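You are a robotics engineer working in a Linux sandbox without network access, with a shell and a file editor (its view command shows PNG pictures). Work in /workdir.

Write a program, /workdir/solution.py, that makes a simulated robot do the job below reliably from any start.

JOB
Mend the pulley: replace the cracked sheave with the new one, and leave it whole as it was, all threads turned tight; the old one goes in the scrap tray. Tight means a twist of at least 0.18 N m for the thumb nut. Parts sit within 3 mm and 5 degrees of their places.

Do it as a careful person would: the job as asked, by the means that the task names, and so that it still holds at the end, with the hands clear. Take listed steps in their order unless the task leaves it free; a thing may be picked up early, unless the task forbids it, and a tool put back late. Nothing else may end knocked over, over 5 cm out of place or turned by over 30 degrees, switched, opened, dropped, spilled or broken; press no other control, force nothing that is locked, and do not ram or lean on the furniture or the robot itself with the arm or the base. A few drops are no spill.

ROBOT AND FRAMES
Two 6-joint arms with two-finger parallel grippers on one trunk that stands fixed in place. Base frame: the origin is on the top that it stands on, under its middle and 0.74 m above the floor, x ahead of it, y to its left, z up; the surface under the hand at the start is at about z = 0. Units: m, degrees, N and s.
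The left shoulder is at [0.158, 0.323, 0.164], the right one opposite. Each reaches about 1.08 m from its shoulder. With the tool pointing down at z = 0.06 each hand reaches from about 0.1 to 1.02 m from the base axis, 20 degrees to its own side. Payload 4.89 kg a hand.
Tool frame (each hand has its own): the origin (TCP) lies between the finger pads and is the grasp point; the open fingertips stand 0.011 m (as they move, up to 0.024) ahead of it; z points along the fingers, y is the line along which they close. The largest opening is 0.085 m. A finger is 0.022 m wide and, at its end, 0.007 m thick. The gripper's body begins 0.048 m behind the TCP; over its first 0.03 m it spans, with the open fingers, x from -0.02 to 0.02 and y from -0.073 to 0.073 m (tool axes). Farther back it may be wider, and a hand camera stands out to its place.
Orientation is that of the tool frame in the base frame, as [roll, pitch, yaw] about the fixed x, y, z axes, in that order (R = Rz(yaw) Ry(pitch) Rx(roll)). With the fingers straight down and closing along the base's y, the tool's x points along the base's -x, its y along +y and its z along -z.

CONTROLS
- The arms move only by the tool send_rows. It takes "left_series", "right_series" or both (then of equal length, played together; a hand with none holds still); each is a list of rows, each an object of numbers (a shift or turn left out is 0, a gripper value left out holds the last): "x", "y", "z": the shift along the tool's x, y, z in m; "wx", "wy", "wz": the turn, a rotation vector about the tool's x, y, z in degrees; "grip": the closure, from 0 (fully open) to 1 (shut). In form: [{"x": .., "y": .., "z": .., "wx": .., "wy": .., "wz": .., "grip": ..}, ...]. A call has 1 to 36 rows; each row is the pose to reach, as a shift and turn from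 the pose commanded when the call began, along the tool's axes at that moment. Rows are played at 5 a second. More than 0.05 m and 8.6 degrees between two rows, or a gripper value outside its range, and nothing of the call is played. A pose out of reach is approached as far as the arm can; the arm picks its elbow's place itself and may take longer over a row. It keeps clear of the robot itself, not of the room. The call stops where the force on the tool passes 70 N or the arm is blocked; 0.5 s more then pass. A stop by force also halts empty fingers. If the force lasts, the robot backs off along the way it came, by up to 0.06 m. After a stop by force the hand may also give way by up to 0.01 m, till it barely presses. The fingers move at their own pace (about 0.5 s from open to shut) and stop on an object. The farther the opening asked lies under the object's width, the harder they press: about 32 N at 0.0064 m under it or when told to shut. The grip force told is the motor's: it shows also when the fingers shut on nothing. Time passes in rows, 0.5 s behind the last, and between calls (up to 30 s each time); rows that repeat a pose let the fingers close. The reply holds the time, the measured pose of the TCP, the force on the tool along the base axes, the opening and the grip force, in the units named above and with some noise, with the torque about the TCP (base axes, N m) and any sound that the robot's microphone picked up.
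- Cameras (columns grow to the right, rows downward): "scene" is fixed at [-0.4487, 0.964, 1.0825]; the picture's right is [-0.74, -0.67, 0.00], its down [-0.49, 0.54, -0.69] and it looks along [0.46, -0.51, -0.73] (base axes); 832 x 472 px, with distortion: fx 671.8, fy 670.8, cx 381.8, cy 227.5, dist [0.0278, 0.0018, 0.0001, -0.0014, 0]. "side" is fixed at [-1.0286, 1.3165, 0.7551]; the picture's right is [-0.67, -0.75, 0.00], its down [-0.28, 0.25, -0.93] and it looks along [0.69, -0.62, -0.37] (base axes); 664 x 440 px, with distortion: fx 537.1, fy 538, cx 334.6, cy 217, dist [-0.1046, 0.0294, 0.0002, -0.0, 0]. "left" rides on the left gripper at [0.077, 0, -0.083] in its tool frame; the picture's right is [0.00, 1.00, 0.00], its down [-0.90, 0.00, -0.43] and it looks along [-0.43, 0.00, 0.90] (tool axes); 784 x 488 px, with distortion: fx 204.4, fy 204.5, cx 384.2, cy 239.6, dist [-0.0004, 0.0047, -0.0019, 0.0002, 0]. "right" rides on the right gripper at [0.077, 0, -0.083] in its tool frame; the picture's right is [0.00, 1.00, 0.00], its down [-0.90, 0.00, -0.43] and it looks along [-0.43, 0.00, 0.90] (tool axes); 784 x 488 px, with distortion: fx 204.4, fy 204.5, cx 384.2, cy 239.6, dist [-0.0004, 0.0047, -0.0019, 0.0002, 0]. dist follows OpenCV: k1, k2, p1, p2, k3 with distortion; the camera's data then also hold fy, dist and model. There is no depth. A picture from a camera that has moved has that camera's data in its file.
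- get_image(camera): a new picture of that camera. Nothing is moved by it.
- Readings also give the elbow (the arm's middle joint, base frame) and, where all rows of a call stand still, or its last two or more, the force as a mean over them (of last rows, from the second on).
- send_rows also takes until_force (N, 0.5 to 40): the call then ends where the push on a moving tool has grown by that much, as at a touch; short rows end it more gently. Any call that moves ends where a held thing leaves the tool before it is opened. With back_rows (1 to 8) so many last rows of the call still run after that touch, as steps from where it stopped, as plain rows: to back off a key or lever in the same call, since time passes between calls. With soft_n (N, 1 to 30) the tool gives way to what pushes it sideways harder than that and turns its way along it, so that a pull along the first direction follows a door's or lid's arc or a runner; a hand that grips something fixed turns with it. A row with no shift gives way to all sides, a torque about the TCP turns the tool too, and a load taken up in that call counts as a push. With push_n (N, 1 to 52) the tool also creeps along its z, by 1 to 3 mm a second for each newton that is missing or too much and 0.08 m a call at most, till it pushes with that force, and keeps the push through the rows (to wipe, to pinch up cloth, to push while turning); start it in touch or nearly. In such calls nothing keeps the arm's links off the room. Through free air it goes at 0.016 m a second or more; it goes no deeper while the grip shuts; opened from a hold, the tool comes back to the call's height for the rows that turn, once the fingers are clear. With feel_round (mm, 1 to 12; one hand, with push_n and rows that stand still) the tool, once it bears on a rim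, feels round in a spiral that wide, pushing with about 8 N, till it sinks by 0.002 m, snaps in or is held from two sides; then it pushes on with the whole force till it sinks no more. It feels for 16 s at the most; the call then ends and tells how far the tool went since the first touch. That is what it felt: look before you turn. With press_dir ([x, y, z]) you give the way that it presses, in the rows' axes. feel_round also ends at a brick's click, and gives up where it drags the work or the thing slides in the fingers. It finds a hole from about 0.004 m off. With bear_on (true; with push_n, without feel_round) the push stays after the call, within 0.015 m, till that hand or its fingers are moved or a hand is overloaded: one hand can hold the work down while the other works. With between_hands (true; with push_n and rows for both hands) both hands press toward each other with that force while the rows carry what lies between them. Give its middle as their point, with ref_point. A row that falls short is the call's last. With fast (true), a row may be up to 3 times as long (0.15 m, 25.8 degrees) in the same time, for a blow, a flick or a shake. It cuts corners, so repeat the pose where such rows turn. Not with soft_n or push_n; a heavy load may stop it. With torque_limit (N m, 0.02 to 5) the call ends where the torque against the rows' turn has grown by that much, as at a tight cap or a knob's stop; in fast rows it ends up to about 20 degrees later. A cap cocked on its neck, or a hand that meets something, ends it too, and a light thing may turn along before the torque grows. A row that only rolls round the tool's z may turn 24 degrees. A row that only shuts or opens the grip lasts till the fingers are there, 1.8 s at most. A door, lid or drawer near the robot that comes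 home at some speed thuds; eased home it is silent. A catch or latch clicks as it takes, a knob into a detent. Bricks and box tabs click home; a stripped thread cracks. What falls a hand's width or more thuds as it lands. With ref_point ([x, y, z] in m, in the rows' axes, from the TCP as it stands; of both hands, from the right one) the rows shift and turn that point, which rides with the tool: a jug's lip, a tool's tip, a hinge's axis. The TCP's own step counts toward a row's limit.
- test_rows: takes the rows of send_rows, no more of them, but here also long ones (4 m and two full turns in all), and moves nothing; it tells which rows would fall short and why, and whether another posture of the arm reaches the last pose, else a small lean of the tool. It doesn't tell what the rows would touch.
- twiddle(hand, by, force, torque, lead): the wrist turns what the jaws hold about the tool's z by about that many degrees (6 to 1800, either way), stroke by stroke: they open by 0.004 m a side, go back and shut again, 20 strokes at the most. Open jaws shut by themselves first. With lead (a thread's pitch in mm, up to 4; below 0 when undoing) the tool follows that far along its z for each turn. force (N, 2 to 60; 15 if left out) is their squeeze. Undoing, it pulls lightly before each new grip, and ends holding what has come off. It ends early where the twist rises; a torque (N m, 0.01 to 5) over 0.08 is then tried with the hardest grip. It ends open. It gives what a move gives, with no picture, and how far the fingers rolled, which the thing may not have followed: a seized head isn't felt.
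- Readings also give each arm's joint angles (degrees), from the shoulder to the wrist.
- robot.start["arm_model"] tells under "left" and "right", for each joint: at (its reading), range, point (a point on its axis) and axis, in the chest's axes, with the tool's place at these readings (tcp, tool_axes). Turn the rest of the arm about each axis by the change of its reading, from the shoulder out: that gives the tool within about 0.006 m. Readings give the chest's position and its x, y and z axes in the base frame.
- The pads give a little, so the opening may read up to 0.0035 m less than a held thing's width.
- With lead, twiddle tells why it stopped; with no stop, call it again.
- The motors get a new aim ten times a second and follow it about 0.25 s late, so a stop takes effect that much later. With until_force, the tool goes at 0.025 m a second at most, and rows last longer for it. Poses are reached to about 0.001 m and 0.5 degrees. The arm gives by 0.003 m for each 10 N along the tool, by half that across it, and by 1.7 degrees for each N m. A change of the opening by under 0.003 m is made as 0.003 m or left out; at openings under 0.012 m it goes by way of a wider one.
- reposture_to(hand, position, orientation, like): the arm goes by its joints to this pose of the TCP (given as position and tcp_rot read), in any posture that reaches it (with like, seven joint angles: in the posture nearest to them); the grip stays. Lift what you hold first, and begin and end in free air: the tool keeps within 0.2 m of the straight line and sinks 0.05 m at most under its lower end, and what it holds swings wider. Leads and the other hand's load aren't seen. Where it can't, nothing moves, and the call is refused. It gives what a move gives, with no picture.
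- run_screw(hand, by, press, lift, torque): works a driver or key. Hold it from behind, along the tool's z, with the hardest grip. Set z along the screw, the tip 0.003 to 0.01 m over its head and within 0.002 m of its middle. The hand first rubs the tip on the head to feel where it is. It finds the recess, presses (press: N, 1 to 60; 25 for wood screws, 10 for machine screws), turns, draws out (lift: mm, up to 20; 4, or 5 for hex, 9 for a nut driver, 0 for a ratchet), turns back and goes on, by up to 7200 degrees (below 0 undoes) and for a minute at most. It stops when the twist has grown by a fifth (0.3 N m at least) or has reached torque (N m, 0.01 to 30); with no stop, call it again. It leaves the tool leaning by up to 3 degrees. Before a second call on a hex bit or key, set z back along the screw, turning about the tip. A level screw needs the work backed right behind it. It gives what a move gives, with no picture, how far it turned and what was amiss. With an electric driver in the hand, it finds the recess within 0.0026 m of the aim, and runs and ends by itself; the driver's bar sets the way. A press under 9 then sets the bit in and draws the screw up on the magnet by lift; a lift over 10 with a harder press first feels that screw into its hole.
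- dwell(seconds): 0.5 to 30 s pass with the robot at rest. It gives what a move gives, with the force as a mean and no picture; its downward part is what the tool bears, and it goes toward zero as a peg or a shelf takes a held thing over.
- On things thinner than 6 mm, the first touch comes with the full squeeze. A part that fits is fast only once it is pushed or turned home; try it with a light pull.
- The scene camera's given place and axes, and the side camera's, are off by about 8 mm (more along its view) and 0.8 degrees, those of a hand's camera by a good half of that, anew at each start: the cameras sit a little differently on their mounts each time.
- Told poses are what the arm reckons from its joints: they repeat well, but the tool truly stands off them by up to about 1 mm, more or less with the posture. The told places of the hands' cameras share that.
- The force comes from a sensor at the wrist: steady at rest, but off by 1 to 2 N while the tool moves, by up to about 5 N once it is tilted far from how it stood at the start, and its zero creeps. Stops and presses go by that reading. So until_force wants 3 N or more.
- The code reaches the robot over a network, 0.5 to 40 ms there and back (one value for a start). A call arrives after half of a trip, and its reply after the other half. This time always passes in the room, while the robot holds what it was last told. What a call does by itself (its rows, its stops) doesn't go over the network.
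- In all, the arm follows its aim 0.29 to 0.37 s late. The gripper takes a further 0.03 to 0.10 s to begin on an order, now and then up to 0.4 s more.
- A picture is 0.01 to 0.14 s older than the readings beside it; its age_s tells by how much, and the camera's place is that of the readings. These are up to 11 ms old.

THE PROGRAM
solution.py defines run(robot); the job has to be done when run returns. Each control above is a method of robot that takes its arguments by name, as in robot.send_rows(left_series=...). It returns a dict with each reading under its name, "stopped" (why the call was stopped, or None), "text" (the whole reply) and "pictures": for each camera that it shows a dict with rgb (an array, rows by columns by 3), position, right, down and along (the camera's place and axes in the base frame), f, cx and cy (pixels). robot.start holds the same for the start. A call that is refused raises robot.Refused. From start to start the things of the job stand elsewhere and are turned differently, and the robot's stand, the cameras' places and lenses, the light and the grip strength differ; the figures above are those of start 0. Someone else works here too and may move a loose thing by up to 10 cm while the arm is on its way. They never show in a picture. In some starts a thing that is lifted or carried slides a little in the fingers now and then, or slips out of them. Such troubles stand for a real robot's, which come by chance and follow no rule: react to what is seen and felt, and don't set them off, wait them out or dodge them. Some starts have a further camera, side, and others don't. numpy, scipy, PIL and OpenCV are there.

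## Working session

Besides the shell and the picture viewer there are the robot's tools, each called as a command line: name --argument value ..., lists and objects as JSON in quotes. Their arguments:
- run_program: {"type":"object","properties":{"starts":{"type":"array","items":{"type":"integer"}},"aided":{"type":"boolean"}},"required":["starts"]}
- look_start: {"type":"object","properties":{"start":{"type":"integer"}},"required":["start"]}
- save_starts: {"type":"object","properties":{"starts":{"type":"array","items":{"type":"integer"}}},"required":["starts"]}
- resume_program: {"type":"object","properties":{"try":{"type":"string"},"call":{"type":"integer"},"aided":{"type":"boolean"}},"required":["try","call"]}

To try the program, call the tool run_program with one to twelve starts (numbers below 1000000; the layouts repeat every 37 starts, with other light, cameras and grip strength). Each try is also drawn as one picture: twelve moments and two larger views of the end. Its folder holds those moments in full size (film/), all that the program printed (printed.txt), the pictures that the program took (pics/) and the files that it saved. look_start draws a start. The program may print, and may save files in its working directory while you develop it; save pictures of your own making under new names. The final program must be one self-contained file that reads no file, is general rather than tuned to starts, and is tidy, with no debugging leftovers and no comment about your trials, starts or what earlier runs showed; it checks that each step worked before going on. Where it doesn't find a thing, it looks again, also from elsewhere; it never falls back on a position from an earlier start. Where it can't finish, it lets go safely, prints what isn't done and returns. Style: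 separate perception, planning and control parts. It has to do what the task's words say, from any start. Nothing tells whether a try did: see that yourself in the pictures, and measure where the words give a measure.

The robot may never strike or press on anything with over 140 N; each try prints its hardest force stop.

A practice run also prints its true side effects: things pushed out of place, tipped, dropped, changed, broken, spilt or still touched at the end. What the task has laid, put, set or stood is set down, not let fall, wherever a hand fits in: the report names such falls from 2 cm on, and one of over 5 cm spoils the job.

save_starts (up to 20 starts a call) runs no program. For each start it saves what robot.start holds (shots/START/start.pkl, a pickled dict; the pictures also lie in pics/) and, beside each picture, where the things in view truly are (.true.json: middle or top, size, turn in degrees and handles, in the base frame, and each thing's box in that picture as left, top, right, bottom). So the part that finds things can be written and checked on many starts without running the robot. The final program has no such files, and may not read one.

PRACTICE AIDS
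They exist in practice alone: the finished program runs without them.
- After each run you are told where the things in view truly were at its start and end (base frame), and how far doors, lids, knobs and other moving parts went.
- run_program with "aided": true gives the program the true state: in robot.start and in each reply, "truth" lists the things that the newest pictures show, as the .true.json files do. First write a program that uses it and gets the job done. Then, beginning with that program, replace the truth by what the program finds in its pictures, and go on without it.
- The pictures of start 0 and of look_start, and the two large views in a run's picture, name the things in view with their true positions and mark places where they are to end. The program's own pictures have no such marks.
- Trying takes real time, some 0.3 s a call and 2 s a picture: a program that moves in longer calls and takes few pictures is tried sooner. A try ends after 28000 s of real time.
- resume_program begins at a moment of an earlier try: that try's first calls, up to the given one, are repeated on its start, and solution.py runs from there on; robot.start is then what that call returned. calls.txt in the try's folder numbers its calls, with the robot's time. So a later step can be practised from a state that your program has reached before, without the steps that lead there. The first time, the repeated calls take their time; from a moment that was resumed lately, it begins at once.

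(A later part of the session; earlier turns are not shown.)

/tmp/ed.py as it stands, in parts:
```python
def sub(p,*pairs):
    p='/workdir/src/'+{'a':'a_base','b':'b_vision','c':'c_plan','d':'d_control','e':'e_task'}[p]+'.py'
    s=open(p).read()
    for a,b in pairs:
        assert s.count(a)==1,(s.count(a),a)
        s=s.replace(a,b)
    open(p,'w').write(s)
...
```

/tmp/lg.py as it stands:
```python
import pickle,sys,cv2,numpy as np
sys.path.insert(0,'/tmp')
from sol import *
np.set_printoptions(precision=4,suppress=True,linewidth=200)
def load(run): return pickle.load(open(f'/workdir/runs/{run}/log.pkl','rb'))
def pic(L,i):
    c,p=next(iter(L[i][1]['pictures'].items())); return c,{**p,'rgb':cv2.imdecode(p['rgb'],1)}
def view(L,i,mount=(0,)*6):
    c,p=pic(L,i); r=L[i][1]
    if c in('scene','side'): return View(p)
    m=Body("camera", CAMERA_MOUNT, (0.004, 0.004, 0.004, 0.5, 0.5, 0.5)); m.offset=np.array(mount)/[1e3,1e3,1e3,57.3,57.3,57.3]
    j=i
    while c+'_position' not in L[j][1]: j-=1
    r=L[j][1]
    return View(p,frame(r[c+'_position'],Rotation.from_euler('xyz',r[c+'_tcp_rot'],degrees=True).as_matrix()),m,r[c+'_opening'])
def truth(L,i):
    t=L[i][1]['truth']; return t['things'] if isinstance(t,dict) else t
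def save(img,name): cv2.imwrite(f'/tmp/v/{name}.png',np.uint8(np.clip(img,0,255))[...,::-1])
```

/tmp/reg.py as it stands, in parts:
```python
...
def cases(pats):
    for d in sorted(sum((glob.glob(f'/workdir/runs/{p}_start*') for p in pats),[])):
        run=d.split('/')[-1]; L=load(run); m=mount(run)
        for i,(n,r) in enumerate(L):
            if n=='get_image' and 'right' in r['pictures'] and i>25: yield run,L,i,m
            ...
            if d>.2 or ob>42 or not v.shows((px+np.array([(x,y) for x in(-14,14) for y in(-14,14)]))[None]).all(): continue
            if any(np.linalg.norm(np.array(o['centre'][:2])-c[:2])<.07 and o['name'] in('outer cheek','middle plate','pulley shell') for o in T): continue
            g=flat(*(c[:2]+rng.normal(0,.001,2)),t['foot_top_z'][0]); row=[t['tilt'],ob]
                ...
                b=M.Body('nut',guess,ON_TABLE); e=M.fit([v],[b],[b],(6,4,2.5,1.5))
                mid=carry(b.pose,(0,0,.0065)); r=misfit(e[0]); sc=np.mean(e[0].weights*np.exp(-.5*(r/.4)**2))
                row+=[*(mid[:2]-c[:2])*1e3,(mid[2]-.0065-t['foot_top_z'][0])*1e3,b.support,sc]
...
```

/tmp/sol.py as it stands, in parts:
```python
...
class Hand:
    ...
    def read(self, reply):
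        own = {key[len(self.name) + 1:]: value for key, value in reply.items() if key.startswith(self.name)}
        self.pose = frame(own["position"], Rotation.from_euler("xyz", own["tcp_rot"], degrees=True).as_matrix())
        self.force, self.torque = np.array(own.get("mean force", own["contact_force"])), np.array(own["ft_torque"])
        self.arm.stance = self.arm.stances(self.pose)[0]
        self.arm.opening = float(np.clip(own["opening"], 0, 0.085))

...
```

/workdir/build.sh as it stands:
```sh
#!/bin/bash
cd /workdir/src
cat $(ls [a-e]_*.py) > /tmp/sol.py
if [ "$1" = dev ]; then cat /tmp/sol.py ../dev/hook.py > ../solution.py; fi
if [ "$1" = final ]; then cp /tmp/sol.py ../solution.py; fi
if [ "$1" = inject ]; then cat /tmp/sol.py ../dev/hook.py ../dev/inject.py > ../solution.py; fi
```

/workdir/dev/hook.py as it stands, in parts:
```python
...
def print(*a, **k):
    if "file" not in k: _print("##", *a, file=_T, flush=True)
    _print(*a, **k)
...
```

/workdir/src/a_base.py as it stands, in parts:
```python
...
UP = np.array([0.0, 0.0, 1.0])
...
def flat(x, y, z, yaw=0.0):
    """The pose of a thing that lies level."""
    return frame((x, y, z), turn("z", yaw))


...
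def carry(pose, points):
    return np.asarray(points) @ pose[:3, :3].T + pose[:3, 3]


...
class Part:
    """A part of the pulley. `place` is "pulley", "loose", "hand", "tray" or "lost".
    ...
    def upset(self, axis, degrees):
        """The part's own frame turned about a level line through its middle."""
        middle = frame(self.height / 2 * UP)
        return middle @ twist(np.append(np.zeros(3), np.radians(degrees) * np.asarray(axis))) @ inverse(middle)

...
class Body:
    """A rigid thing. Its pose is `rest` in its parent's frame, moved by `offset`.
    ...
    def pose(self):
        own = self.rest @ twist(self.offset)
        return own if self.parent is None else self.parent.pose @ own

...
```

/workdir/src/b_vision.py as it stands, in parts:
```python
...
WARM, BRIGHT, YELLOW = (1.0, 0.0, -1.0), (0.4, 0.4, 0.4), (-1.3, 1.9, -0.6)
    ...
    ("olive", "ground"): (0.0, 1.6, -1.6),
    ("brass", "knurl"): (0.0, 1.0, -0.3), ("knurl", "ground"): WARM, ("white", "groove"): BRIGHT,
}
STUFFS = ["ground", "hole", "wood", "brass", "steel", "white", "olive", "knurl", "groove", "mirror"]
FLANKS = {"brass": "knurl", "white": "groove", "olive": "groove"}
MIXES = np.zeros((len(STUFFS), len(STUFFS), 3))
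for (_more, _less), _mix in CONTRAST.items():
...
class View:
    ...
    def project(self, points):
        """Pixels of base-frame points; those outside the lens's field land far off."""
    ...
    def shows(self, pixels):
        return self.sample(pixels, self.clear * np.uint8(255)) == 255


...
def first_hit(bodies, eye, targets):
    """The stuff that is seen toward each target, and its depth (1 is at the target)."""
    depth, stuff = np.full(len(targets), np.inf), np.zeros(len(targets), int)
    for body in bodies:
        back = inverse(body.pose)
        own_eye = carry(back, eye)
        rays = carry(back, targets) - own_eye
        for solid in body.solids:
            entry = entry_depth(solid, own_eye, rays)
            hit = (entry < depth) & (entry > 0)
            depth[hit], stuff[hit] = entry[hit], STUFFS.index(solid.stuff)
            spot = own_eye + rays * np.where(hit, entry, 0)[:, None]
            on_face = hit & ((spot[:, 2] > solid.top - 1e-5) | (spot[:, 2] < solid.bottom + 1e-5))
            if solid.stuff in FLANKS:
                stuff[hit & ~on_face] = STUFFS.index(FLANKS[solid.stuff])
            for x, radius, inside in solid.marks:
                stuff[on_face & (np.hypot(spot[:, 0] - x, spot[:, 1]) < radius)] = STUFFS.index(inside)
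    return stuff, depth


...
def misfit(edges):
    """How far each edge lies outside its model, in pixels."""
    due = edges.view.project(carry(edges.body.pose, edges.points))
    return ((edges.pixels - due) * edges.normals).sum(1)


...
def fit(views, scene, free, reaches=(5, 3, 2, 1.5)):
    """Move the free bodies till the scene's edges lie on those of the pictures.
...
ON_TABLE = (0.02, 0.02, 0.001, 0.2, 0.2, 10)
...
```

```bash
cd /workdir; sed -n 301,700p src/e_task.py
```

```text
            hand = self.right if in_pulley else self.hand_for(part, before)
            if hand is None:
                raise Trouble(f"the {part.name} is out of reach")
            if not self.use(hand).calibrated:
                self.calibrate(hand, part)
            plain = not in_pulley and hand is self.right and self.within_easy_reach(part)
            grip = self.planner.grip(hand.arm, part, before, in_pulley, plain)
            if grip is None:
                if not in_pulley or not self.make_room():
                    raise Trouble(f"the {part.name} is out of reach")
                continue
            self.hover(hand, before @ inverse(grip), self.planner.rise_for(part, before, in_pulley), wide_for(part))
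            view = hand.look()
            seen = self.see_pulley(view) if in_pulley else self.see_loose(hand, view, part, before[:2, 3])
            if not seen and not confirmed:
                self.find_pulley() if in_pulley else self.find_part(part)
                confirmed = apart(before, part.pose) < 0.004
            elif apart(before, part.pose) < 0.012 and angle_between(before, part.pose) < 12:
                return hand, grip
        raise Mishap(f"the {part.name} isn't where it was seen")

    def come_down(self, hand, part, pose):
        """Lower the open fingers round a part, to this tool pose."""
        hand.slide(at_height(pose, hand.aim[2, 3]))
        if hand.lower(ladder((hand.pose[2, 3] - pose[2, 3], 0.004)), 5.0) and hand.pose[2, 3] > pose[2, 3] + 0.002:
            raise InTheWay(f"the fingers met something on their way to the {part.name}", hand, pose)

    def grasp(self, hand, part):
        if not hand.shut_on(part):
            raise Mishap(f"the fingers didn't shut on the {part.name}")

    def take(self, part):
        hand, grip = self.reach_for(part)
        in_pulley = part.place == "pulley"
        self.come_down(hand, part, part.pose @ inverse(grip))
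        if in_pulley and part.shape == "nut":
            self.unscrew(part)
            grip = grip_on(part, 0)
        else:
            self.grasp(hand, part)
        hand.arm.load, hand.arm.grip, part.place, part.raised = part, grip, "hand", 0.0
        hand.rise(self.planner.rise_for(part, hand.pose @ grip, in_pulley), 0.008)

    def set_down(self, hand, pose, opening):
        """Lower the held part from over this pose till it stands, let go and come up."""
        part, grip = hand.arm.load, hand.arm.grip
        height = (hand.pose @ grip)[2, 3] - pose[2, 3]
        touched = hand.lower(ladder((height - 0.006, 0.004), (0.01, 0.0013)), 4.0)
        landed = hand.pose @ grip
        if not touched or landed[2, 3] > pose[2, 3] + 0.008:
            raise InTheWay(f"the {part.name} didn't come to stand where it should", hand, pose)
        part.place, part.pose, part.askew = "loose", flat(*landed[:2, 3], pose[2, 3], yaw_of(landed)), False
        hand.open_to(opening)
        hand.rise(0.05)

    def park(self, hand):
        part, pose = hand.arm.load, self.planner.parking(hand.arm)
        if pose is None:
            raise Trouble(f"there is no room for the {part.name}")
        self.hover(hand, pose @ inverse(hand.arm.grip), 0.045)
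        self.set_down(hand, pose, wide_for(part))

    def scrap(self):
        hand = self.right
        part, opening = hand.arm.load, hand.arm.load.width + 0.008
        self.find_tray()
        pose = self.planner.tray_place(hand.arm, opening)
        if pose is None:
            raise Trouble("the scrap tray is out of reach")
        self.hover(hand, pose @ inverse(hand.arm.grip), 0.045)
        self.set_down(hand, pose, opening)
        self.find_tray()
        if not self.bench.in_tray(part.pose[:2, 3]):
            raise Mishap("the scrap tray isn't where it was seen")
        part.place = "tray"

    def seat_for(self, part):
        """The pose that the held part is to have in the pulley, or None if the hand can't get there."""
        planner, arm = self.planner, self.right.arm
        seat = shifted(self.bench.pulley @ part.seat, THREAD * (part.shape == "nut") * UP)
        rise, yaws = planner.rise_for(part, seat, True), planner.seat_yaws(part)
        if part.is_plate:
            fits = planner.workable(arm, [seat @ inverse(arm.grip)], arm.gripper(wide_for(part)), rise, ["pulley"])
            return seat if fits[0] else None
        costs = 0.003 * np.abs(wrap(yaws, 180))
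        return planner.turned_for(arm, seat, yaws, rise, ["pulley"], wide_for(part), costs)

    def line_up(self, part):
        """See the held part and the pulley in one picture; gives the part's pose in the pulley."""
        hand, arm, bench = self.right, self.right.arm, self.bench
        confirmed = False
        for _ in range(4):
            before, seat = bench.pulley, self.seat_for(part)
            if seat is None:
                self.park(hand)
                self.make_room()
                raise Mishap(f"the {part.name} couldn't be brought over the pulley")
            over = shifted(seat @ inverse(arm.grip), self.planner.rise_for(part, seat, True) * UP)
            self.hover(hand, over if part.shape == "nut" else self.planner.side_view(arm, over), 0.0)
            view = hand.look()
            held = self.eyes.in_hand(view, part, arm.grip)
            if not self.see_pulley(view, also=[held]) and not confirmed:
                self.find_pulley()
                confirmed = apart(before, bench.pulley) < 0.004
            elif apart(before, bench.pulley) < 0.012 and angle_between(before, bench.pulley) < 12:
                if held.support > 0.45:
                    arm.grip = inverse(view.tool) @ held.pose
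                return bench.pulley @ inverse(before) @ seat
        raise Mishap("the pulley isn't where it was seen")

    def push_down(self, hand, tool):
        """Lower a held part toward a tool pose, pushing past the pins' chamfers; gives the height left."""
        for force, beyond in ((10.0, 0.0015), (16.0, 0.004), (16.0, 0.004)):
            way = hand.aim[2, 3] - tool[2, 3] + beyond
            ends = min(0.008, way), min(0.005, max(way - 0.008, 0))
            if way > 0.0005:
                hand.lower(ladder((ends[0], 0.0015), (way - sum(ends), 0.004), (ends[1], 0.0015)), force)
            if hand.pose[2, 3] - tool[2, 3] < 0.0022:
                break
        return hand.pose[2, 3] - tool[2, 3]

    def fit_in(self):
        """Lower the held part over the pins, feeling round for them if it stands on their tops."""
        hand, arm = self.right, self.right.arm
        part = arm.load
        seat = self.line_up(part)
        pins = self.bench.pulley[2, 3] + (STUD_TOP if part.is_plate or part.shape == "nut" else AXLE_TOP)
        entry = pins - seat[2, 3] + 0.003
        self.hover(hand, seat @ inverse(arm.grip), self.planner.rise_for(part, seat, True))
        step = 0.0012 if part.is_plate else 0.0018
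        for x, y in ((0, 0), (1, 0), (-1, 0), (0, 1), (0, -1)):
            tool = seat @ frame((step * x, step * y, 0)) @ inverse(arm.grip)
            hand.slide(shifted(tool, entry * UP), 0.01)
            height = self.push_down(hand, tool)
            if height < min(0.0045, (pins - seat[2, 3]) / 2):
                part.place, part.raised = "pulley", THREAD * (part.shape == "nut")
                part.pose = flat(*seat[:3, 3], yaw_of(self.bench.pulley))
                hand.open_to(wide_for(part))
                hand.rise(self.planner.rise_for(part, seat, True))
                return
            hand.rise(tool[2, 3] + entry - hand.aim[2, 3], 0.006)
        raise Mishap(f"the {part.name} didn't go over the pins")

    # ---- Moving the pulley -----------------------------------------------------------

    def top_plate(self):
        plates = [part for part in self.bench.at("pulley") if part.is_plate]
        return max(plates, key=lambda part: part.seat[2, 3], default=Part("base plate", "shell", 0, 0))

    def slide_pulley(self, goal):
        """Shift the pulley by its top plate, held just clear of the mat."""
        bench, hand, plate = self.bench, self.right, self.top_plate()
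        grip = self.planner.pulley_grip(plate, bench.pulley, goal)
        if grip is None:
            return False
        before, held = bench.pulley, plate.seat @ inverse(grip)
        self.hover(self.use(hand), before @ held, self.planner.rise_for(plate, before @ plate.seat, True), wide_for(plate))
        if not self.see_pulley(hand.look()) or apart(before, bench.pulley) > 0.012:
            self.find_pulley()
            raise Mishap("the pulley isn't where it was seen")
        self.come_down(hand, plate, bench.pulley @ held)
        self.grasp(hand, plate)
        lift = max(bench.pulley[2, 3], goal[2, 3]) + 0.003
        try:
            hand.rise(lift - bench.pulley[2, 3])
            hand.slide(at_height(goal, lift) @ held, 0.005, until_force=15.0)
        finally:
            there = hand.pose @ inverse(held)
            bench.pulley = flat(*there[:2, 3], goal[2, 3], yaw_of(there))
            hand.lower(ladder((lift - goal[2, 3] + 0.001, 0.001)), 7.0)
        hand.open_to(wide_for(plate))
        hand.rise(self.planner.rise_for(plate, bench.pulley @ plate.seat, True))
        self.find_pulley()
        return True

    def make_room(self):
        """Shift the pulley if it stands where the hands can't work on it; True if it was shifted."""
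        if self.planner.suits(self.bench.pulley):
            return False
        self.use(self.right)
        goal = self.planner.work_place(self.top_plate())
        if goal is None or not self.slide_pulley(goal):
            raise Trouble("there is no room to work on the pulley")
        return True

    # ---- The nuts --------------------------------------------------------------------

    def unscrew(self, nut):
        """With the fingers round a nut, turn it off its stud; ends holding it."""
        hand = self.right
        low, high = self.planner.roll_range(nut.pose)
        if high - low < 40:
            raise Mishap(f"there is no room to turn the {nut.name}")
        for _ in range(80):
            hand.roll_to(high)
            self.grasp(hand, nut)
            due = (THREAD - nut.raised) / NUT_PITCH * 360 + 300
            turned = -hand.roll_to(max(low, high - due), NUT_PITCH)
            nut.raised = min(THREAD, nut.raised + turned / 360 * NUT_PITCH)
            if turned > due - 20 and not hand.is_anchored():
                return
            hand.open_to(nut.width + 0.01)
        raise Trouble(f"the {nut.name} doesn't come off")

    def run_down(self, nut):
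        """Turn a nut that lies on its stud down to just short of its seat."""
        hand, grip = self.reach_for(nut)
        low, high = self.planner.roll_range(nut.pose)
        if high - low < 40:
            raise Mishap(f"there is no room to turn the {nut.name}")
        self.come_down(hand, nut, nut.pose @ inverse(grip))
        while (due := nut.raised / NUT_PITCH * 360) > 10:
            hand.roll_to(low)
            self.grasp(hand, nut)
            if due > 300:
                stroke = min(high - low, due - 280)
                turned = hand.roll_to(low + stroke, NUT_PITCH)
            else:
                stroke = min(high - low, due)
                turned = hand.roll_to(low + stroke, NUT_PITCH, 9.0, torque_limit=0.05)
            nut.raised = 0.0 if turned < stroke - 10 else max(0.0, nut.raised - turned / 360 * NUT_PITCH)
            hand.open_to(nut.width + 0.01)
        if self.feel_height(nut) > 0.6 * THREAD:
            nut.raised = THREAD
            raise Mishap(f"the {nut.name} hasn't taken the thread")
        hand.rise(0.015)

    def feel_height(self, nut):
        """From where the fingers stand round a nut, feel with their tips how far it is over its seat."""
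        hand, opening = self.right, 0.013
        level = self.bench.ground(self.bench.pulley[:2, 3]) + nut.seat[2, 3] + NUT_TOP + finger_tip(opening)
        hand.rise(level + THREAD + 0.004 - hand.aim[2, 3])
        hand.open_to(opening)
        hand.lower(ladder((THREAD + 0.007, 0.0013)), 4.0)
        return hand.pose[2, 3] - level

    def wind(self, hand, nut):
        """With both hands on the nuts, turn one of them tight; gives the twist reached."""
        centre, middle = carry(self.bench.pulley @ nut.seat, (0, 0, PLATE_TOP)), hand.aim
        peak, strained = 0.0, 0
        for _ in range(14):
            hand.open_to(nut.width + 0.012)
            hand.slide(swung(middle, centre, SWEEP / 2))
            hand.wait()
            zero, turned = hand.twist_about(centre), 0.0
            self.grasp(hand, nut)
            felt = [0.0]
            while turned < SWEEP - 1 and min(felt[-2:]) < TIGHT - 0.04:
                step = min(SWEEP - turned, 11.0 if max(peak, felt[-1]) < 0.08 else 4.0)
                hand.swing(centre, -step)
                turned += step
                felt.append(hand.twist_about(centre) - zero)
            peak = max(peak, *map(min, felt, felt[1:]))
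            strained += peak > 0.12
            if peak >= TIGHT - 0.04 or strained >= 3:
                break
        hand.open_to(nut.width + 0.012)
        hand.slide(middle)
        return peak

    def tighten_both(self):
        self.find_pulley()
        self.make_room()
        pulley, holds = self.bench.pulley, self.planner.two_hands(self.bench.pulley)
        if holds is None:
            raise Trouble("both hands can't reach the nuts")
        team = [(hand, *hold) for hand, hold in zip(self.hands, holds)]
        self.use(self.left)
        for hand, nut, grip in team:
            self.hover(hand, pulley @ nut.seat @ inverse(grip), 0.035, wide_for(nut))
        if self.see_pulley(self.right.look()) and (apart(pulley, self.bench.pulley) > 0.005
                                                   or angle_between(pulley, self.bench.pulley) > 5):
            raise Mishap("the pulley isn't where it was seen")
        team.reverse()
        for hand, nut, grip in team:
            self.come_down(hand, nut, pulley @ nut.seat @ inverse(grip))
            self.grasp(hand, nut)
        for hand, nut, _ in team:
            twist_felt = self.wind(hand, nut)
            if twist_felt < TIGHT_ENOUGH:
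                raise Mishap(f"the {nut.name} took a twist of only {twist_felt:.2f} N m")
            print(f"The {nut.name} is tight: {twist_felt:.2f} N m.")
            if hand is team[0][0]:
                self.grasp(hand, nut)
        for hand, nut, _ in team:
            hand.open_to(wide_for(nut))
        for hand, _, _ in team:
            hand.rise(0.035)

    # ---- The steps -------------------------------------------------------------------

    def is_cracked(self, sheave):
        """Look at the uppermost sheave in the pulley, and note if it is the one to be changed."""
        bench = self.bench
        if sheave.shape == "sheave":
            view = self.view_of(self.use(self.right), carry(bench.pulley @ sheave.seat, SHEAVE_TOP * UP), CLOSE, ["pulley"])
            if view is not None and self.see_pulley(view) and self.eyes.is_discoloured(view, sheave):
                bench.layers[0].shape, sheave.shape, bench.spare.seat = "sheave", "cracked sheave", sheave.seat
        return sheave.shape == "cracked sheave"

    def take_apart(self):
        bench = self.bench
        self.retry(self.make_room)
        for part in (*bench.nuts, *bench.layers[::-1]):
            if "sheave" in part.shape and self.retry(self.is_cracked, part):
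                break
            self.bring(part, "loose")

    def scrap_old_sheave(self):
        self.bring(next(part for part in self.bench.layers if part.shape == "cracked sheave"), "tray")

    def put_together(self):
        bench = self.bench
        for part in bench.layers:
            self.bring(bench.spare if part.shape == "cracked sheave" else part, "pulley")
        for nut in bench.nuts:
            self.bring(nut, "pulley")
            self.retry(self.run_down, nut)

    def tighten(self):
        self.retry(self.tighten_both)

    def tidy_up(self):
        bench = self.bench
        bodies = self.retry(self.find_pulley)
        amiss = [part.name for part in bench.at("pulley") if bodies[part].seen > 15 and bodies[part].support < 0.3]
        for _ in range(2):
            if apart(bench.pulley, self.home) > 0.02 or angle_between(bench.pulley, self.home) > 12:
                self.retry(self.slide_pulley, self.home)
        if amiss:
            raise Trouble(f"not seen in place: {', '.join(amiss)}")

    def leave(self):
        """Set down what is still held, and take both hands out of the way."""
        self.back_off()
        for hand in self.hands:
            if hand.arm.load is not None:
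                self.retry(self.park, hand)
        self.retry(self.use, self.right)
        self.retry(self.rest, self.right)


def run(robot):
    job = Job(robot)
    steps = job.steps()
    try:
        while steps:
            steps[0][1]()
            steps.pop(0)
        print("The pulley is mended.")
    except Trouble as trouble:
        print(f"Stopped: {trouble}. Not done: {'; '.join(name for name, _ in steps)}.")
    try:
        job.leave()
    except Trouble as trouble:
        print(f"The hands couldn't be taken clear: {trouble}.")
```

```bash
cd /workdir; ./build.sh; cd /tmp; python - <<'E'
import re
s=open('/tmp/reg.py').read()
s=s.replace("if any(np.linalg.norm(np.array(o['centre'][:2])-c[:2])<.07 and o['name'] in('outer cheek','middle plate','pulley shell') for o in T): continue","if any(o['name'] in('outer cheek','middle plate','pulley shell') and np.linalg.norm(np.array(o['centre'][:2])-c[:2])<.07 for o in T): continue")
open('/tmp/reg.py','w').write(s)
E
time python reg.py; cat /workdir/dev/inject.py; cat /workdir/dev/hook.py
```

```text
127 4
old xy rms 1.02 z 0.6 0.45 support [0.41 0.81 1.  ]
new xy rms 0.94 z 0.4 0.31 support [0.39 0.62 0.82]
flipped xy rms 1.78 z 0.67 0.59 support [0.31 0.34 0.47]
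upright support up-flip [0.05 0.11 0.19 0.33 0.44 0.57] score [0.03 0.11 0.19 0.33 0.43 0.54]
flipped support up-flip [-0.15 -0.15 -0.14 -0.06  0.    0.  ] score [-0.01 -0.01  0.    0.05  0.1   0.11]


# ---- dev fault injection: let go of a carried part now and then (not in the final file) ----
import random as _random
_R = _random.Random(int(abs(time.time()) * 1000) % 100000); _DROP = {"rows": None, "job": None, "count": {}}
_take = Job.take
def _take2(self, part):
    n = _DROP["count"].get(part.name, 0)
    _DROP.update(job=self, rows=_R.randint(4, 13) if _R.random() < _P and n < 3 else None)
    _take(self, part)
Job.take = _take2
_getattr = _Robot.__getattr__
def _getattr2(s, name):
    f = _getattr(s, name)
    if name != "send_rows": return f
    def call(**k):
        h = "left" if "left_series" in k else "right"
        arm = _DROP["job"] and getattr(_DROP["job"], h).arm
        if not arm or arm.load is None or _DROP["rows"] is None: return f(**k)
        if "until_force" in k:
            _DROP["rows"] = None; return f(**k)
        rows = k[h + "_series"]
        if _DROP["rows"] > len(rows):
            _DROP["rows"] -= len(rows); return f(**k)
        rows = rows[:_DROP["rows"]]; rows[-1]["grip"] = 1 - (arm.load.width + 0.012) / 0.085
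        k[h + "_series"] = rows; _DROP["rows"] = None
        _DROP["count"][arm.load.name] = _DROP["count"].get(arm.load.name, 0) + 1
        rep = dict(f(**k)); rep["stopped"] = "injected"
        return rep
    return call
_Robot.__getattr__ = _getattr2
_P = 0.45


# ---- dev tracing (not in the final file) ----
import pickle, sys, traceback, inspect, time
_T = open("trace.txt", "w"); _LOG = []; _TRUTH = [[]]; _N = [0]
np.set_printoptions(precision=4, suppress=True, linewidth=220)
def _tr(*a): print(*a, file=_T, flush=True)
def _where():
    names = [f.function for f in inspect.stack(0) if f.function not in ("_where", "_call", "call", "send", "play", "retry", "_w", "run", "_run", "<module>", "advance", "bring", "<genexpr>")]
    return "<".join(names[:4])
class _Robot:
    def __init__(s, r): s.r, s.start, s.Refused = r, r.start, r.Refused; _LOG.append(("start", r.start))
    def __getattr__(s, name):
        def call(**k):
            rep = getattr(s.r, name)(**k); _N[0] += 1
            keep = dict(rep)
            if rep.get("pictures"):
                keep["pictures"] = {c: {**p, "rgb": cv2.imencode(".png", np.asarray(p["rgb"]))[1]} for c, p in rep["pictures"].items()}
            _LOG.append((name, keep))
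            if "truth" in rep and name == "get_image":
                t = rep["truth"]; _TRUTH[0] = t["things"] if isinstance(t, dict) else t
            if name == "send_rows":
                h = "left" if "left_series" in k else "right"
                snd = [l for l in rep["text"].split("\n") if "sound" in l or "hear" in l or "short" in l]
                _tr(_N[0], h[0], _where(), len(k[h + "_series"]), "t%.0f" % rep["time_s"], rep[h + "_position"], "q7", rep[h + "_joint angles"][6], "F", rep.get(h + "_mean force", rep[h + "_contact_force"]), "Tz", rep[h + "_ft_torque"][2], "op", rep[h + "_opening"], "STOP " + rep["stopped"][:90] if rep["stopped"] else "", snd or "")
            else: _tr(_N[0], "PIC", k.get("camera"), _where())
            return rep
        return call
_TN = {"shell": "pulley shell", "cheek": "outer cheek", "nut": "thumb nut"}
def _err(b):
    p = b.pose @ frame((0.0205, 0, 0)) if b.shape == "shell" else b.pose
    c = [t for t in _TRUTH[0] if t["name"] == _TN.get(b.shape, b.shape)]
    s = "%s %.2f/%d" % (b.shape[:5], b.support, b.seen)
    if not c: return s
    t = min(c, key=lambda t: np.linalg.norm(np.array(t["centre"]) - p[:3, 3]))
    e = (p[:3, 3] - (t["centre"][0], t["centre"][1], t["foot_top_z"][0] if b.shape != "shell" else t["centre"][2] - .0345)) * 1000
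    return s + " e(%.1f %.1f %.1f" % tuple(e) + (" %.1f" % wrap(yaw_of(p) - t["yaw"] - 180) if b.shape in PLATES else "") + (" tilt%d" % t["tilt"] if t["tilt"] else "") + ")"
def _wrap(name):
    f = getattr(Perception, name)
    def _w(self, *a, **k):
        r = f(self, *a, **k)
        if name in ("pulley", "part"): _tr("   ", name, r and [np.round([*b.pose[:3, 3], yaw_of(b.pose)], 4) for b in r[0].values()][0], r and "; ".join(_err(b) for b in r[0].values()))
        elif name == "part_anyhow":
            p = a[1]; c = [t for t in _TRUTH[0] if t["name"] == _TN.get(p.shape, p.shape)]
            m = carry(p.pose, (0, 0, p.height / 2)); t = min(c, key=lambda t: np.linalg.norm(np.array(t["centre"]) - m)) if c else None
            if not r or p.askew or (t and t["tilt"]): _tr("    ANYHOW", p.name, r, p.askew, np.round(m, 3), "tilt %.0f" % tilt_of(p.pose), "| true", [(t["centre"], t["tilt"]) for t in (c if not r else [t]) if t])
        elif name == "in_hand": _tr("    in_hand", _err(r), np.round(r.offset * [1e3, 1e3, 1e3, 57.3, 57.3, 57.3], 1))
        elif name == "calibrate": _tr("    calibrate", r, np.round(a[0][0][0].mount.offset * [1e3, 1e3, 1e3, 57.3, 57.3, 57.3], 2))
        elif name == "sightings" and len(a) < 5: _tr("    sightings", a[1].name, [tuple(round(float(x), 3) for x in s) for s in r[:3]])
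        elif name == "room": _tr("    room", r, *[np.round([*p[:2, 3], yaw_of(p)], 3) for p in (self.bench.mat, self.bench.leaflet) if p is not None])
        elif name == "tray": _tr("    tray", r, r and np.round([*self.bench.tray[:2, 3], yaw_of(self.bench.tray)], 3))
        return r
    setattr(Perception, name, _w)
for _n in ("part_anyhow", "pulley", "part", "in_hand", "calibrate", "sightings", "room", "tray"): _wrap(_n)
_print, _run = print, run
def print(*a, **k):
    if "file" not in k: _print("##", *a, file=_T, flush=True)
    _print(*a, **k)
def run(robot):
    try: _run(_Robot(robot))
    except Exception: _print(traceback.format_exc()[-900:]); _tr(traceback.format_exc())
    finally: pickle.dump(_LOG, open("log.pkl", "wb"))
real	0m14.752s
user	0m13.479s
sys	0m0.429s
```

```bash
cd /tmp; cat crop.py; cat > nv.py <<'E'
from reg import *
M=new
rng=np.random.default_rng(1); tiles=[]; flipped=[]
for run,L,i,m in cases(['021']):
    T=truth(L,i); v=None
    for t in T:
        if t['name']=='thumb nut' and t['foot_top_z'][0]<.005 and t['tilt'] in (0,180):
            v=v or view(L,i,m); c=np.array(t['centre'])
            d=np.linalg.norm(v.pose[:3,3]-c); px=v.project(c)
            ob=np.degrees(np.arccos((v.pose[2,3]-c[2])/d))
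            if d>.2 or ob>42 or not v.shows((px+np.array([(x,y) for x in(-14,14) for y in(-14,14)]))[None]).all(): continue
            g=flat(*c[:2],t['foot_top_z'][0])
            if t['tilt']==180: g=g@Part('n','nut',0,0).upset((1,0,0),180)
            b=M.Body('nut',g,ON_TABLE); e=M.fit([v],[b],[b],(6,4,2.5,1.5))[0]
            x0,y0=np.int32(px)-30; K=4
            raw=cv2.resize(np.clip(v.image[y0:y0+60,x0:x0+60],0,255).astype(np.uint8),None,fx=K,fy=K,interpolation=cv2.INTER_CUBIC)
            im=raw.copy()
            due=v.project(carry(b.pose,e.points)); ok=(np.abs(misfit(e))<.9)&(e.weights>.1)
            for p,o in zip(due,ok): cv2.circle(im,tuple(np.int32((p-(x0,y0)+.5)*K)),1,(0,255,0) if o else (255,0,0),-1)
            cv2.putText(im,'%.2f ob%d %d'%(b.support,ob,t['tilt']),(2,14),0,.5,(255,255,255))
            (flipped if t['tilt'] else tiles).append((b.support,np.vstack([raw,im])))
tiles.sort(key=lambda t:t[0]); n=len(tiles)
pick=[tiles[k][1] for k in (0,2,4,n//4,n//2,n-3)]
f=[t[1] for t in flipped][:6]; f+= [f[0]*0]*(6-len(f))
save(np.vstack([np.hstack(pick),np.hstack(f)]),'nv')
E
python nv.py
```

```text
from lg import *
import re
def mount(run):
    m=re.search(r'calibrate True \[(.*?)\]',open(f'/workdir/runs/{run}/trace.txt').read()); return [float(x) for x in m.group(1).split()]
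def crop(run,i,name,R,S=380,flip=None):
    L=load(run); v=view(L,i,mount(run)); c=[t for t in truth(L,i) if t['name']==name and (flip is None or (t['tilt']>90)==flip)][0]
    x,y=np.int32(v.project(np.array(c['centre']))); a=cv2.copyMakeBorder(pic(L,i)[1]['rgb'],R,R,R,R,0)
    return cv2.resize(a[y:y+2*R,x:x+2*R],(S,S),interpolation=cv2.INTER_CUBIC)
if __name__=='__main__':
    save(np.hstack([crop('021_start23',151,'outer cheek',95),crop('021_start26',389,'outer cheek',115),crop('021_start33',152,'sheave',45,flip=True),crop('021_start26',186,'cracked sheave',45)]),'a')
```

View /tmp/v/nv.png

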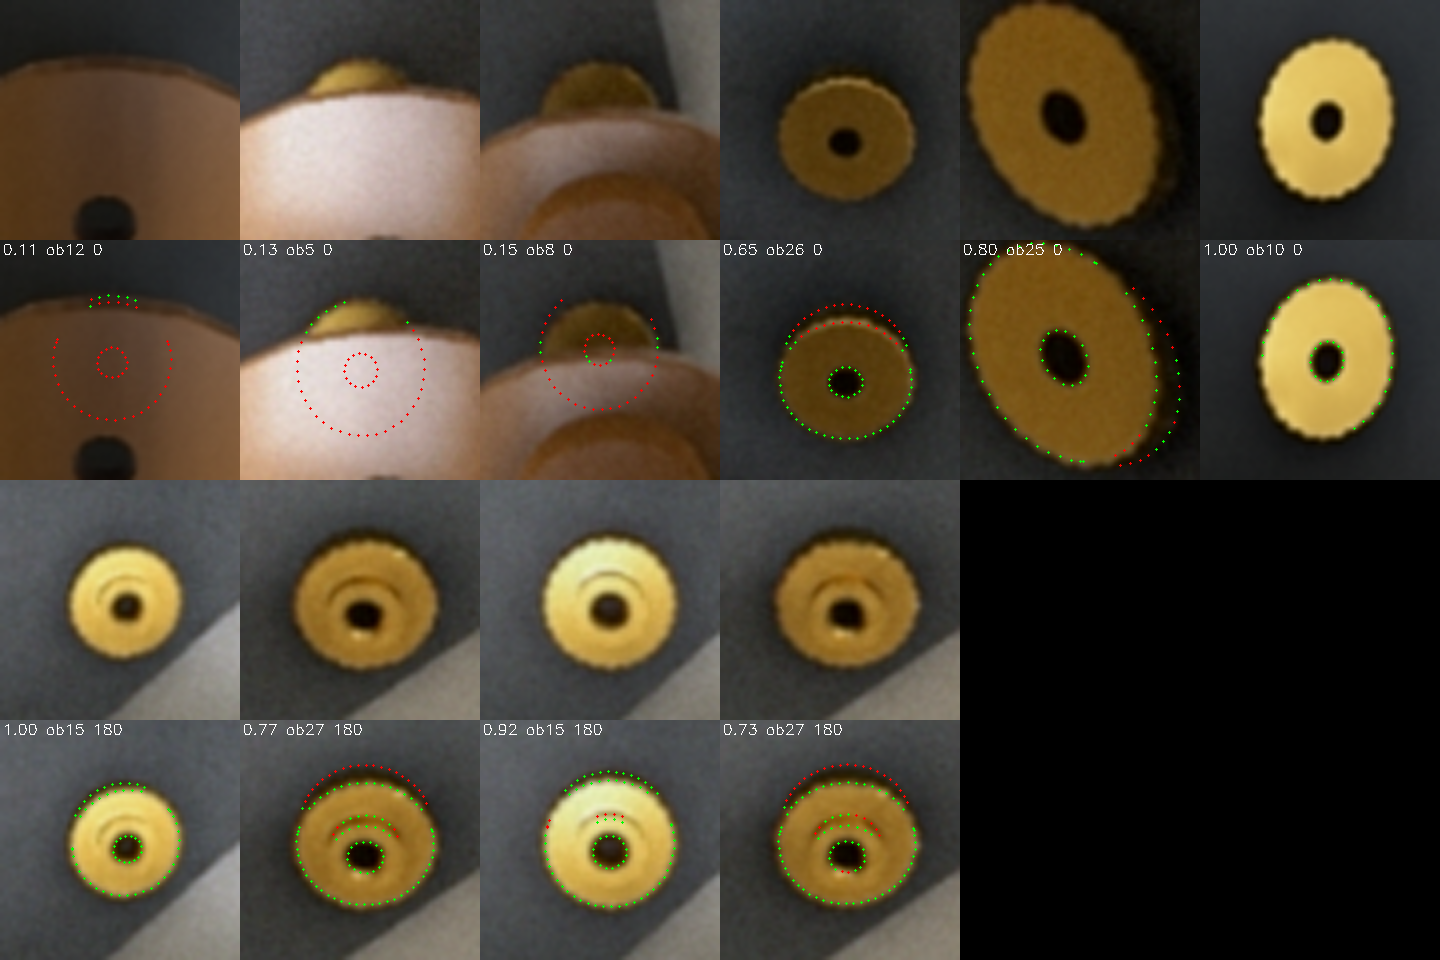

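```bash
cd /tmp; cat > nv2.py <<'E'
from reg import *
M=new
tiles=[]
for run,L,i,m in cases(['021_start26'[:3]]):
    T=truth(L,i); v=None
    for t in T:
        if t['name']=='thumb nut' and 20<t['tilt']<160 and t['foot_top_z'][0]<.01:
            v=v or view(L,i,m); c=np.array(t['centre']); px=v.project(c); d=np.linalg.norm(v.pose[:3,3]-c)
            if d>.3 or not v.shows(px[None,None]).all(): continue
            x0,y0=np.int32(px)-30; K=5
            if x0<0 or y0<0: continue
            raw=cv2.resize(np.clip(v.image[y0:y0+60,x0:x0+60],0,255).astype(np.uint8),(300,300),interpolation=cv2.INTER_CUBIC)
            cv2.putText(raw,'%s %d %d'%(run[-2:],i,t['tilt']),(2,14),0,.5,(255,255,255)); tiles.append(raw); print(run,i,t,round(d,3))
save(np.hstack(tiles[:5]),'nv')
E
python nv2.py
```

```text
021_start26 343 {'name': 'thumb nut', 'centre': [0.312, 0.142, 0.016], 'size': [0.026, 0.026, 0.013], 'yaw': -171.0, 'tilt': 90, 'foot_top_z': [-0.002, 0.034]} 0.199
021_start26 350 {'name': 'thumb nut', 'centre': [0.312, 0.142, 0.016], 'size': [0.026, 0.026, 0.013], 'yaw': -171.0, 'tilt': 90, 'foot_top_z': [-0.002, 0.034]} 0.197
021_start26 352 {'name': 'thumb nut', 'centre': [0.312, 0.142, 0.016], 'size': [0.026, 0.026, 0.013], 'yaw': -171.0, 'tilt': 90, 'foot_top_z': [-0.002, 0.034]} 0.195
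021_start26 362 {'name': 'thumb nut', 'centre': [0.307, 0.141, 0.016], 'size': [0.026, 0.026, 0.013], 'yaw': -171.0, 'tilt': 90, 'foot_top_z': [0.0, 0.032]} 0.244
021_start26 369 {'name': 'thumb nut', 'centre': [0.307, 0.141, 0.016], 'size': [0.026, 0.026, 0.013], 'yaw': -171.0, 'tilt': 90, 'foot_top_z': [0.0, 0.032]} 0.143
021_start26 377 {'name': 'thumb nut', 'centre': [0.307, 0.141, 0.016], 'size': [0.026, 0.026, 0.013], 'yaw': -171.0, 'tilt': 90, 'foot_top_z': [0.0, 0.032]} 0.202
021_start26 379 {'name': 'thumb nut', 'centre': [0.307, 0.141, 0.016], 'size': [0.026, 0.026, 0.013], 'yaw': -171.0, 'tilt': 90, 'foot_top_z': [0.0, 0.032]} 0.146
021_start26 387 {'name': 'thumb nut', 'centre': [0.203, 0.216, 0.016], 'size': [0.026, 0.026, 0.013], 'yaw': -94.0, 'tilt': 90, 'foot_top_z': [-0.001, 0.034]} 0.255
021_start26 387 {'name': 'thumb nut', 'centre': [0.307, 0.141, 0.016], 'size': [0.026, 0.026, 0.013], 'yaw': -171.0, 'tilt': 90, 'foot_top_z': [0.0, 0.032]} 0.23
021_start26 389 {'name': 'thumb nut', 'centre': [0.203, 0.216, 0.016], 'size': [0.026, 0.026, 0.013], 'yaw': -94.0, 'tilt': 90, 'foot_top_z': [-0.001, 0.034]} 0.218
021_start26 389 {'name': 'thumb nut', 'centre': [0.307, 0.141, 0.016], 'size': [0.026, 0.026, 0.013], 'yaw': -171.0, 'tilt': 90, 'foot_top_z': [0.0, 0.032]} 0.205
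021_start26 393 {'name': 'thumb nut', 'centre': [0.203, 0.216, 0.016], 'size': [0.026, 0.026, 0.013], 'yaw': -94.0, 'tilt': 90, 'foot_top_z': [-0.001, 0.034]} 0.198
021_start26 393 {'name': 'thumb nut', 'centre': [0.307, 0.141, 0.016], 'size': [0.026, 0.026, 0.013], 'yaw': -171.0, 'tilt': 90, 'foot_top_z': [0.0, 0.032]} 0.217
021_start26 397 {'name': 'thumb nut', 'centre': [0.203, 0.216, 0.016], 'size': [0.026, 0.026, 0.013], 'yaw': -94.0, 'tilt': 90, 'foot_top_z': [-0.001, 0.034]} 0.203
021_start26 397 {'name': 'thumb nut', 'centre': [0.307, 0.141, 0.016], 'size': [0.026, 0.026, 0.013], 'yaw': -171.0, 'tilt': 90, 'foot_top_z': [0.0, 0.032]} 0.226
021_start26 411 {'name': 'thumb nut', 'centre': [0.203, 0.216, 0.016], 'size': [0.026, 0.026, 0.013], 'yaw': -94.0, 'tilt': 90, 'foot_top_z': [-0.001, 0.034]} 0.195
021_start26 411 {'name': 'thumb nut', 'centre': [0.307, 0.141, 0.016], 'size': [0.026, 0.026, 0.013], 'yaw': -171.0, 'tilt': 90, 'foot_top_z': [0.0, 0.032]} 0.225
021_start26 421 {'name': 'thumb nut', 'centre': [0.203, 0.216, 0.016], 'size': [0.026, 0.026, 0.013], 'yaw': -94.0, 'tilt': 90, 'foot_top_z': [-0.001, 0.034]} 0.19
021_start26 421 {'name': 'thumb nut', 'centre': [0.307, 0.141, 0.016], 'size': [0.026, 0.026, 0.013], 'yaw': -171.0, 'tilt': 90, 'foot_top_z': [0.0, 0.032]} 0.227
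```

View /tmp/v/nv.png

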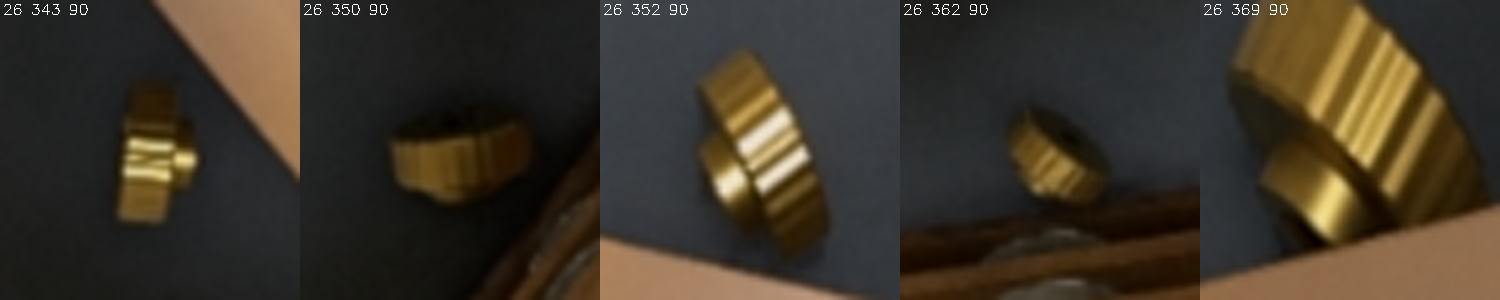

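```bash
cd /tmp; cat ed.py; cp -r /workdir/src /tmp/src_e3; cat > e4.py <<'E'
from ed import *
sub('b',
('''("brass", "knurl"): (0.0, 1.0, -0.3), ("knurl", "ground"): WARM, ("white", "groove"): BRIGHT,''',
 '''("brass", "dull brass"): (0.0, 1.0, -0.3), ("white", "groove"): BRIGHT,'''),
('''"olive", "knurl", "groove", "mirror"]
FLANKS = {"brass": "knurl", "white": "groove", "olive": "groove"}
''','''"olive", "dull brass", "groove", "mirror"]
'''),
('''            if solid.stuff in FLANKS:
                stuff[hit & ~on_face] = STUFFS.index(FLANKS[solid.stuff])
''','''            if solid.stuff in ("white", "olive"):
                stuff[hit & ~on_face] = STUFFS.index("groove")
            elif solid.stuff == "brass":  # it is dull where it mirrors the table
                normals = np.where(on_face[:, None], UP, spot * (1, 1, 0) / solid.radius)
                mirrored = rays - 2 * (rays * normals).sum(1, keepdims=True) * normals
                stuff[hit & (mirrored @ back[:3, 2] < 0)] = STUFFS.index("dull brass")
'''))
E
python e4.py; cd /workdir; ./build.sh; cd /tmp; python reg.py
```

```text
def sub(p,*pairs):
    p='/workdir/src/'+{'a':'a_base','b':'b_vision','c':'c_plan','d':'d_control','e':'e_task'}[p]+'.py'
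    s=open(p).read()
    for a,b in pairs:
        assert s.count(a)==1,(s.count(a),a)
        s=s.replace(a,b)
    open(p,'w').write(s)
def between(p,start,end,new):
    p='/workdir/src/'+{'a':'a_base','b':'b_vision','c':'c_plan','d':'d_control','e':'e_task'}[p]+'.py'
    s=open(p).read(); assert s.count(start)==1,(s.count(start),start)
    i=s.index(start); j=len(s) if end is None else s.index(end,i+1)
    open(p,'w').write(s[:i]+new+s[j:])
127 4
old xy rms 1.02 z 0.6 0.45 support [0.41 0.81 1.  ]
new xy rms 1.02 z 0.58 0.41 support [0.39 0.8  1.  ]
flipped xy rms 1.22 z 0.75 0.46 support [0.12 0.3  0.53]
upright support up-flip [0.05 0.09 0.22 0.44 0.59 0.72] score [0.03 0.13 0.27 0.44 0.57 0.65]
flipped support up-flip [-0.15 -0.15 -0.15 -0.08 -0.01 -0.  ] score [0.02 0.02 0.03 0.09 0.15 0.16]
```

```bash
cd /tmp; sed -i 's|sc=np.mean(e\[0\].weights\*np.exp(-.5\*(r/.4)\*\*2))|sc=np.average(np.exp(-.5*(r/.5)**2),weights=e[0].weights+1e-6)|' reg.py; python reg.py | tail -2; python - <<'E'
import numpy as np
np.set_printoptions(precision=2,suppress=True,linewidth=200)
R=np.load('/tmp/R.npy'); print(R[R[:,0]==180][:,[1,7,8,9,10,11,12,13,14,15,16]])
U=R[R[:,0]==0]; k=np.argsort(U[:,11]-U[:,16])[:6]; print(U[k][:,[1,7,8,9,10,11,12,13,14,15,16]])
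E
```

```text
upright support up-flip [0.05 0.09 0.22 0.44 0.59 0.72] score [-0.01  0.09  0.25  0.36  0.47  0.57]
flipped support up-flip [-0.15 -0.15 -0.15 -0.08 -0.01 -0.  ] score [0.   0.   0.01 0.05 0.06 0.06]
[[15.91 -1.06  0.39 -0.05  0.98  0.82 -0.21  0.06  0.45  1.    0.82]
 [27.58 -2.2   1.69 -0.09  0.81  0.72 -1.12  0.75  1.06  0.95  0.66]
 [15.7  -0.22  1.38 -0.25  0.9   0.75  0.42  0.86  0.83  0.9   0.71]
 [27.69 -1.39  2.26 -0.13  0.79  0.73 -0.22  1.4   1.1   0.94  0.68]]
[[ 5.58 -0.91  1.81  0.15  0.39  0.44 -1.56  1.96  0.1   0.33  0.45]
 [ 5.75  0.46  0.41  0.24  0.56  0.44  1.07  0.34  0.19  0.51  0.44]
 [23.55 -0.64 -0.44  0.34  0.75  0.7  -0.03  0.59  0.05  0.63  0.63]
 [ 7.63 -0.4   0.96  0.2   0.73  0.57 -0.01  1.66  0.19  0.54  0.47]
 [ 8.43  0.53 -0.25  0.22  0.93  0.64  0.82  0.49  0.33  0.72  0.46]
 [37.78 -1.29  1.   -0.1   0.9   0.75  1.4   2.57  0.72  0.4   0.55]]
```

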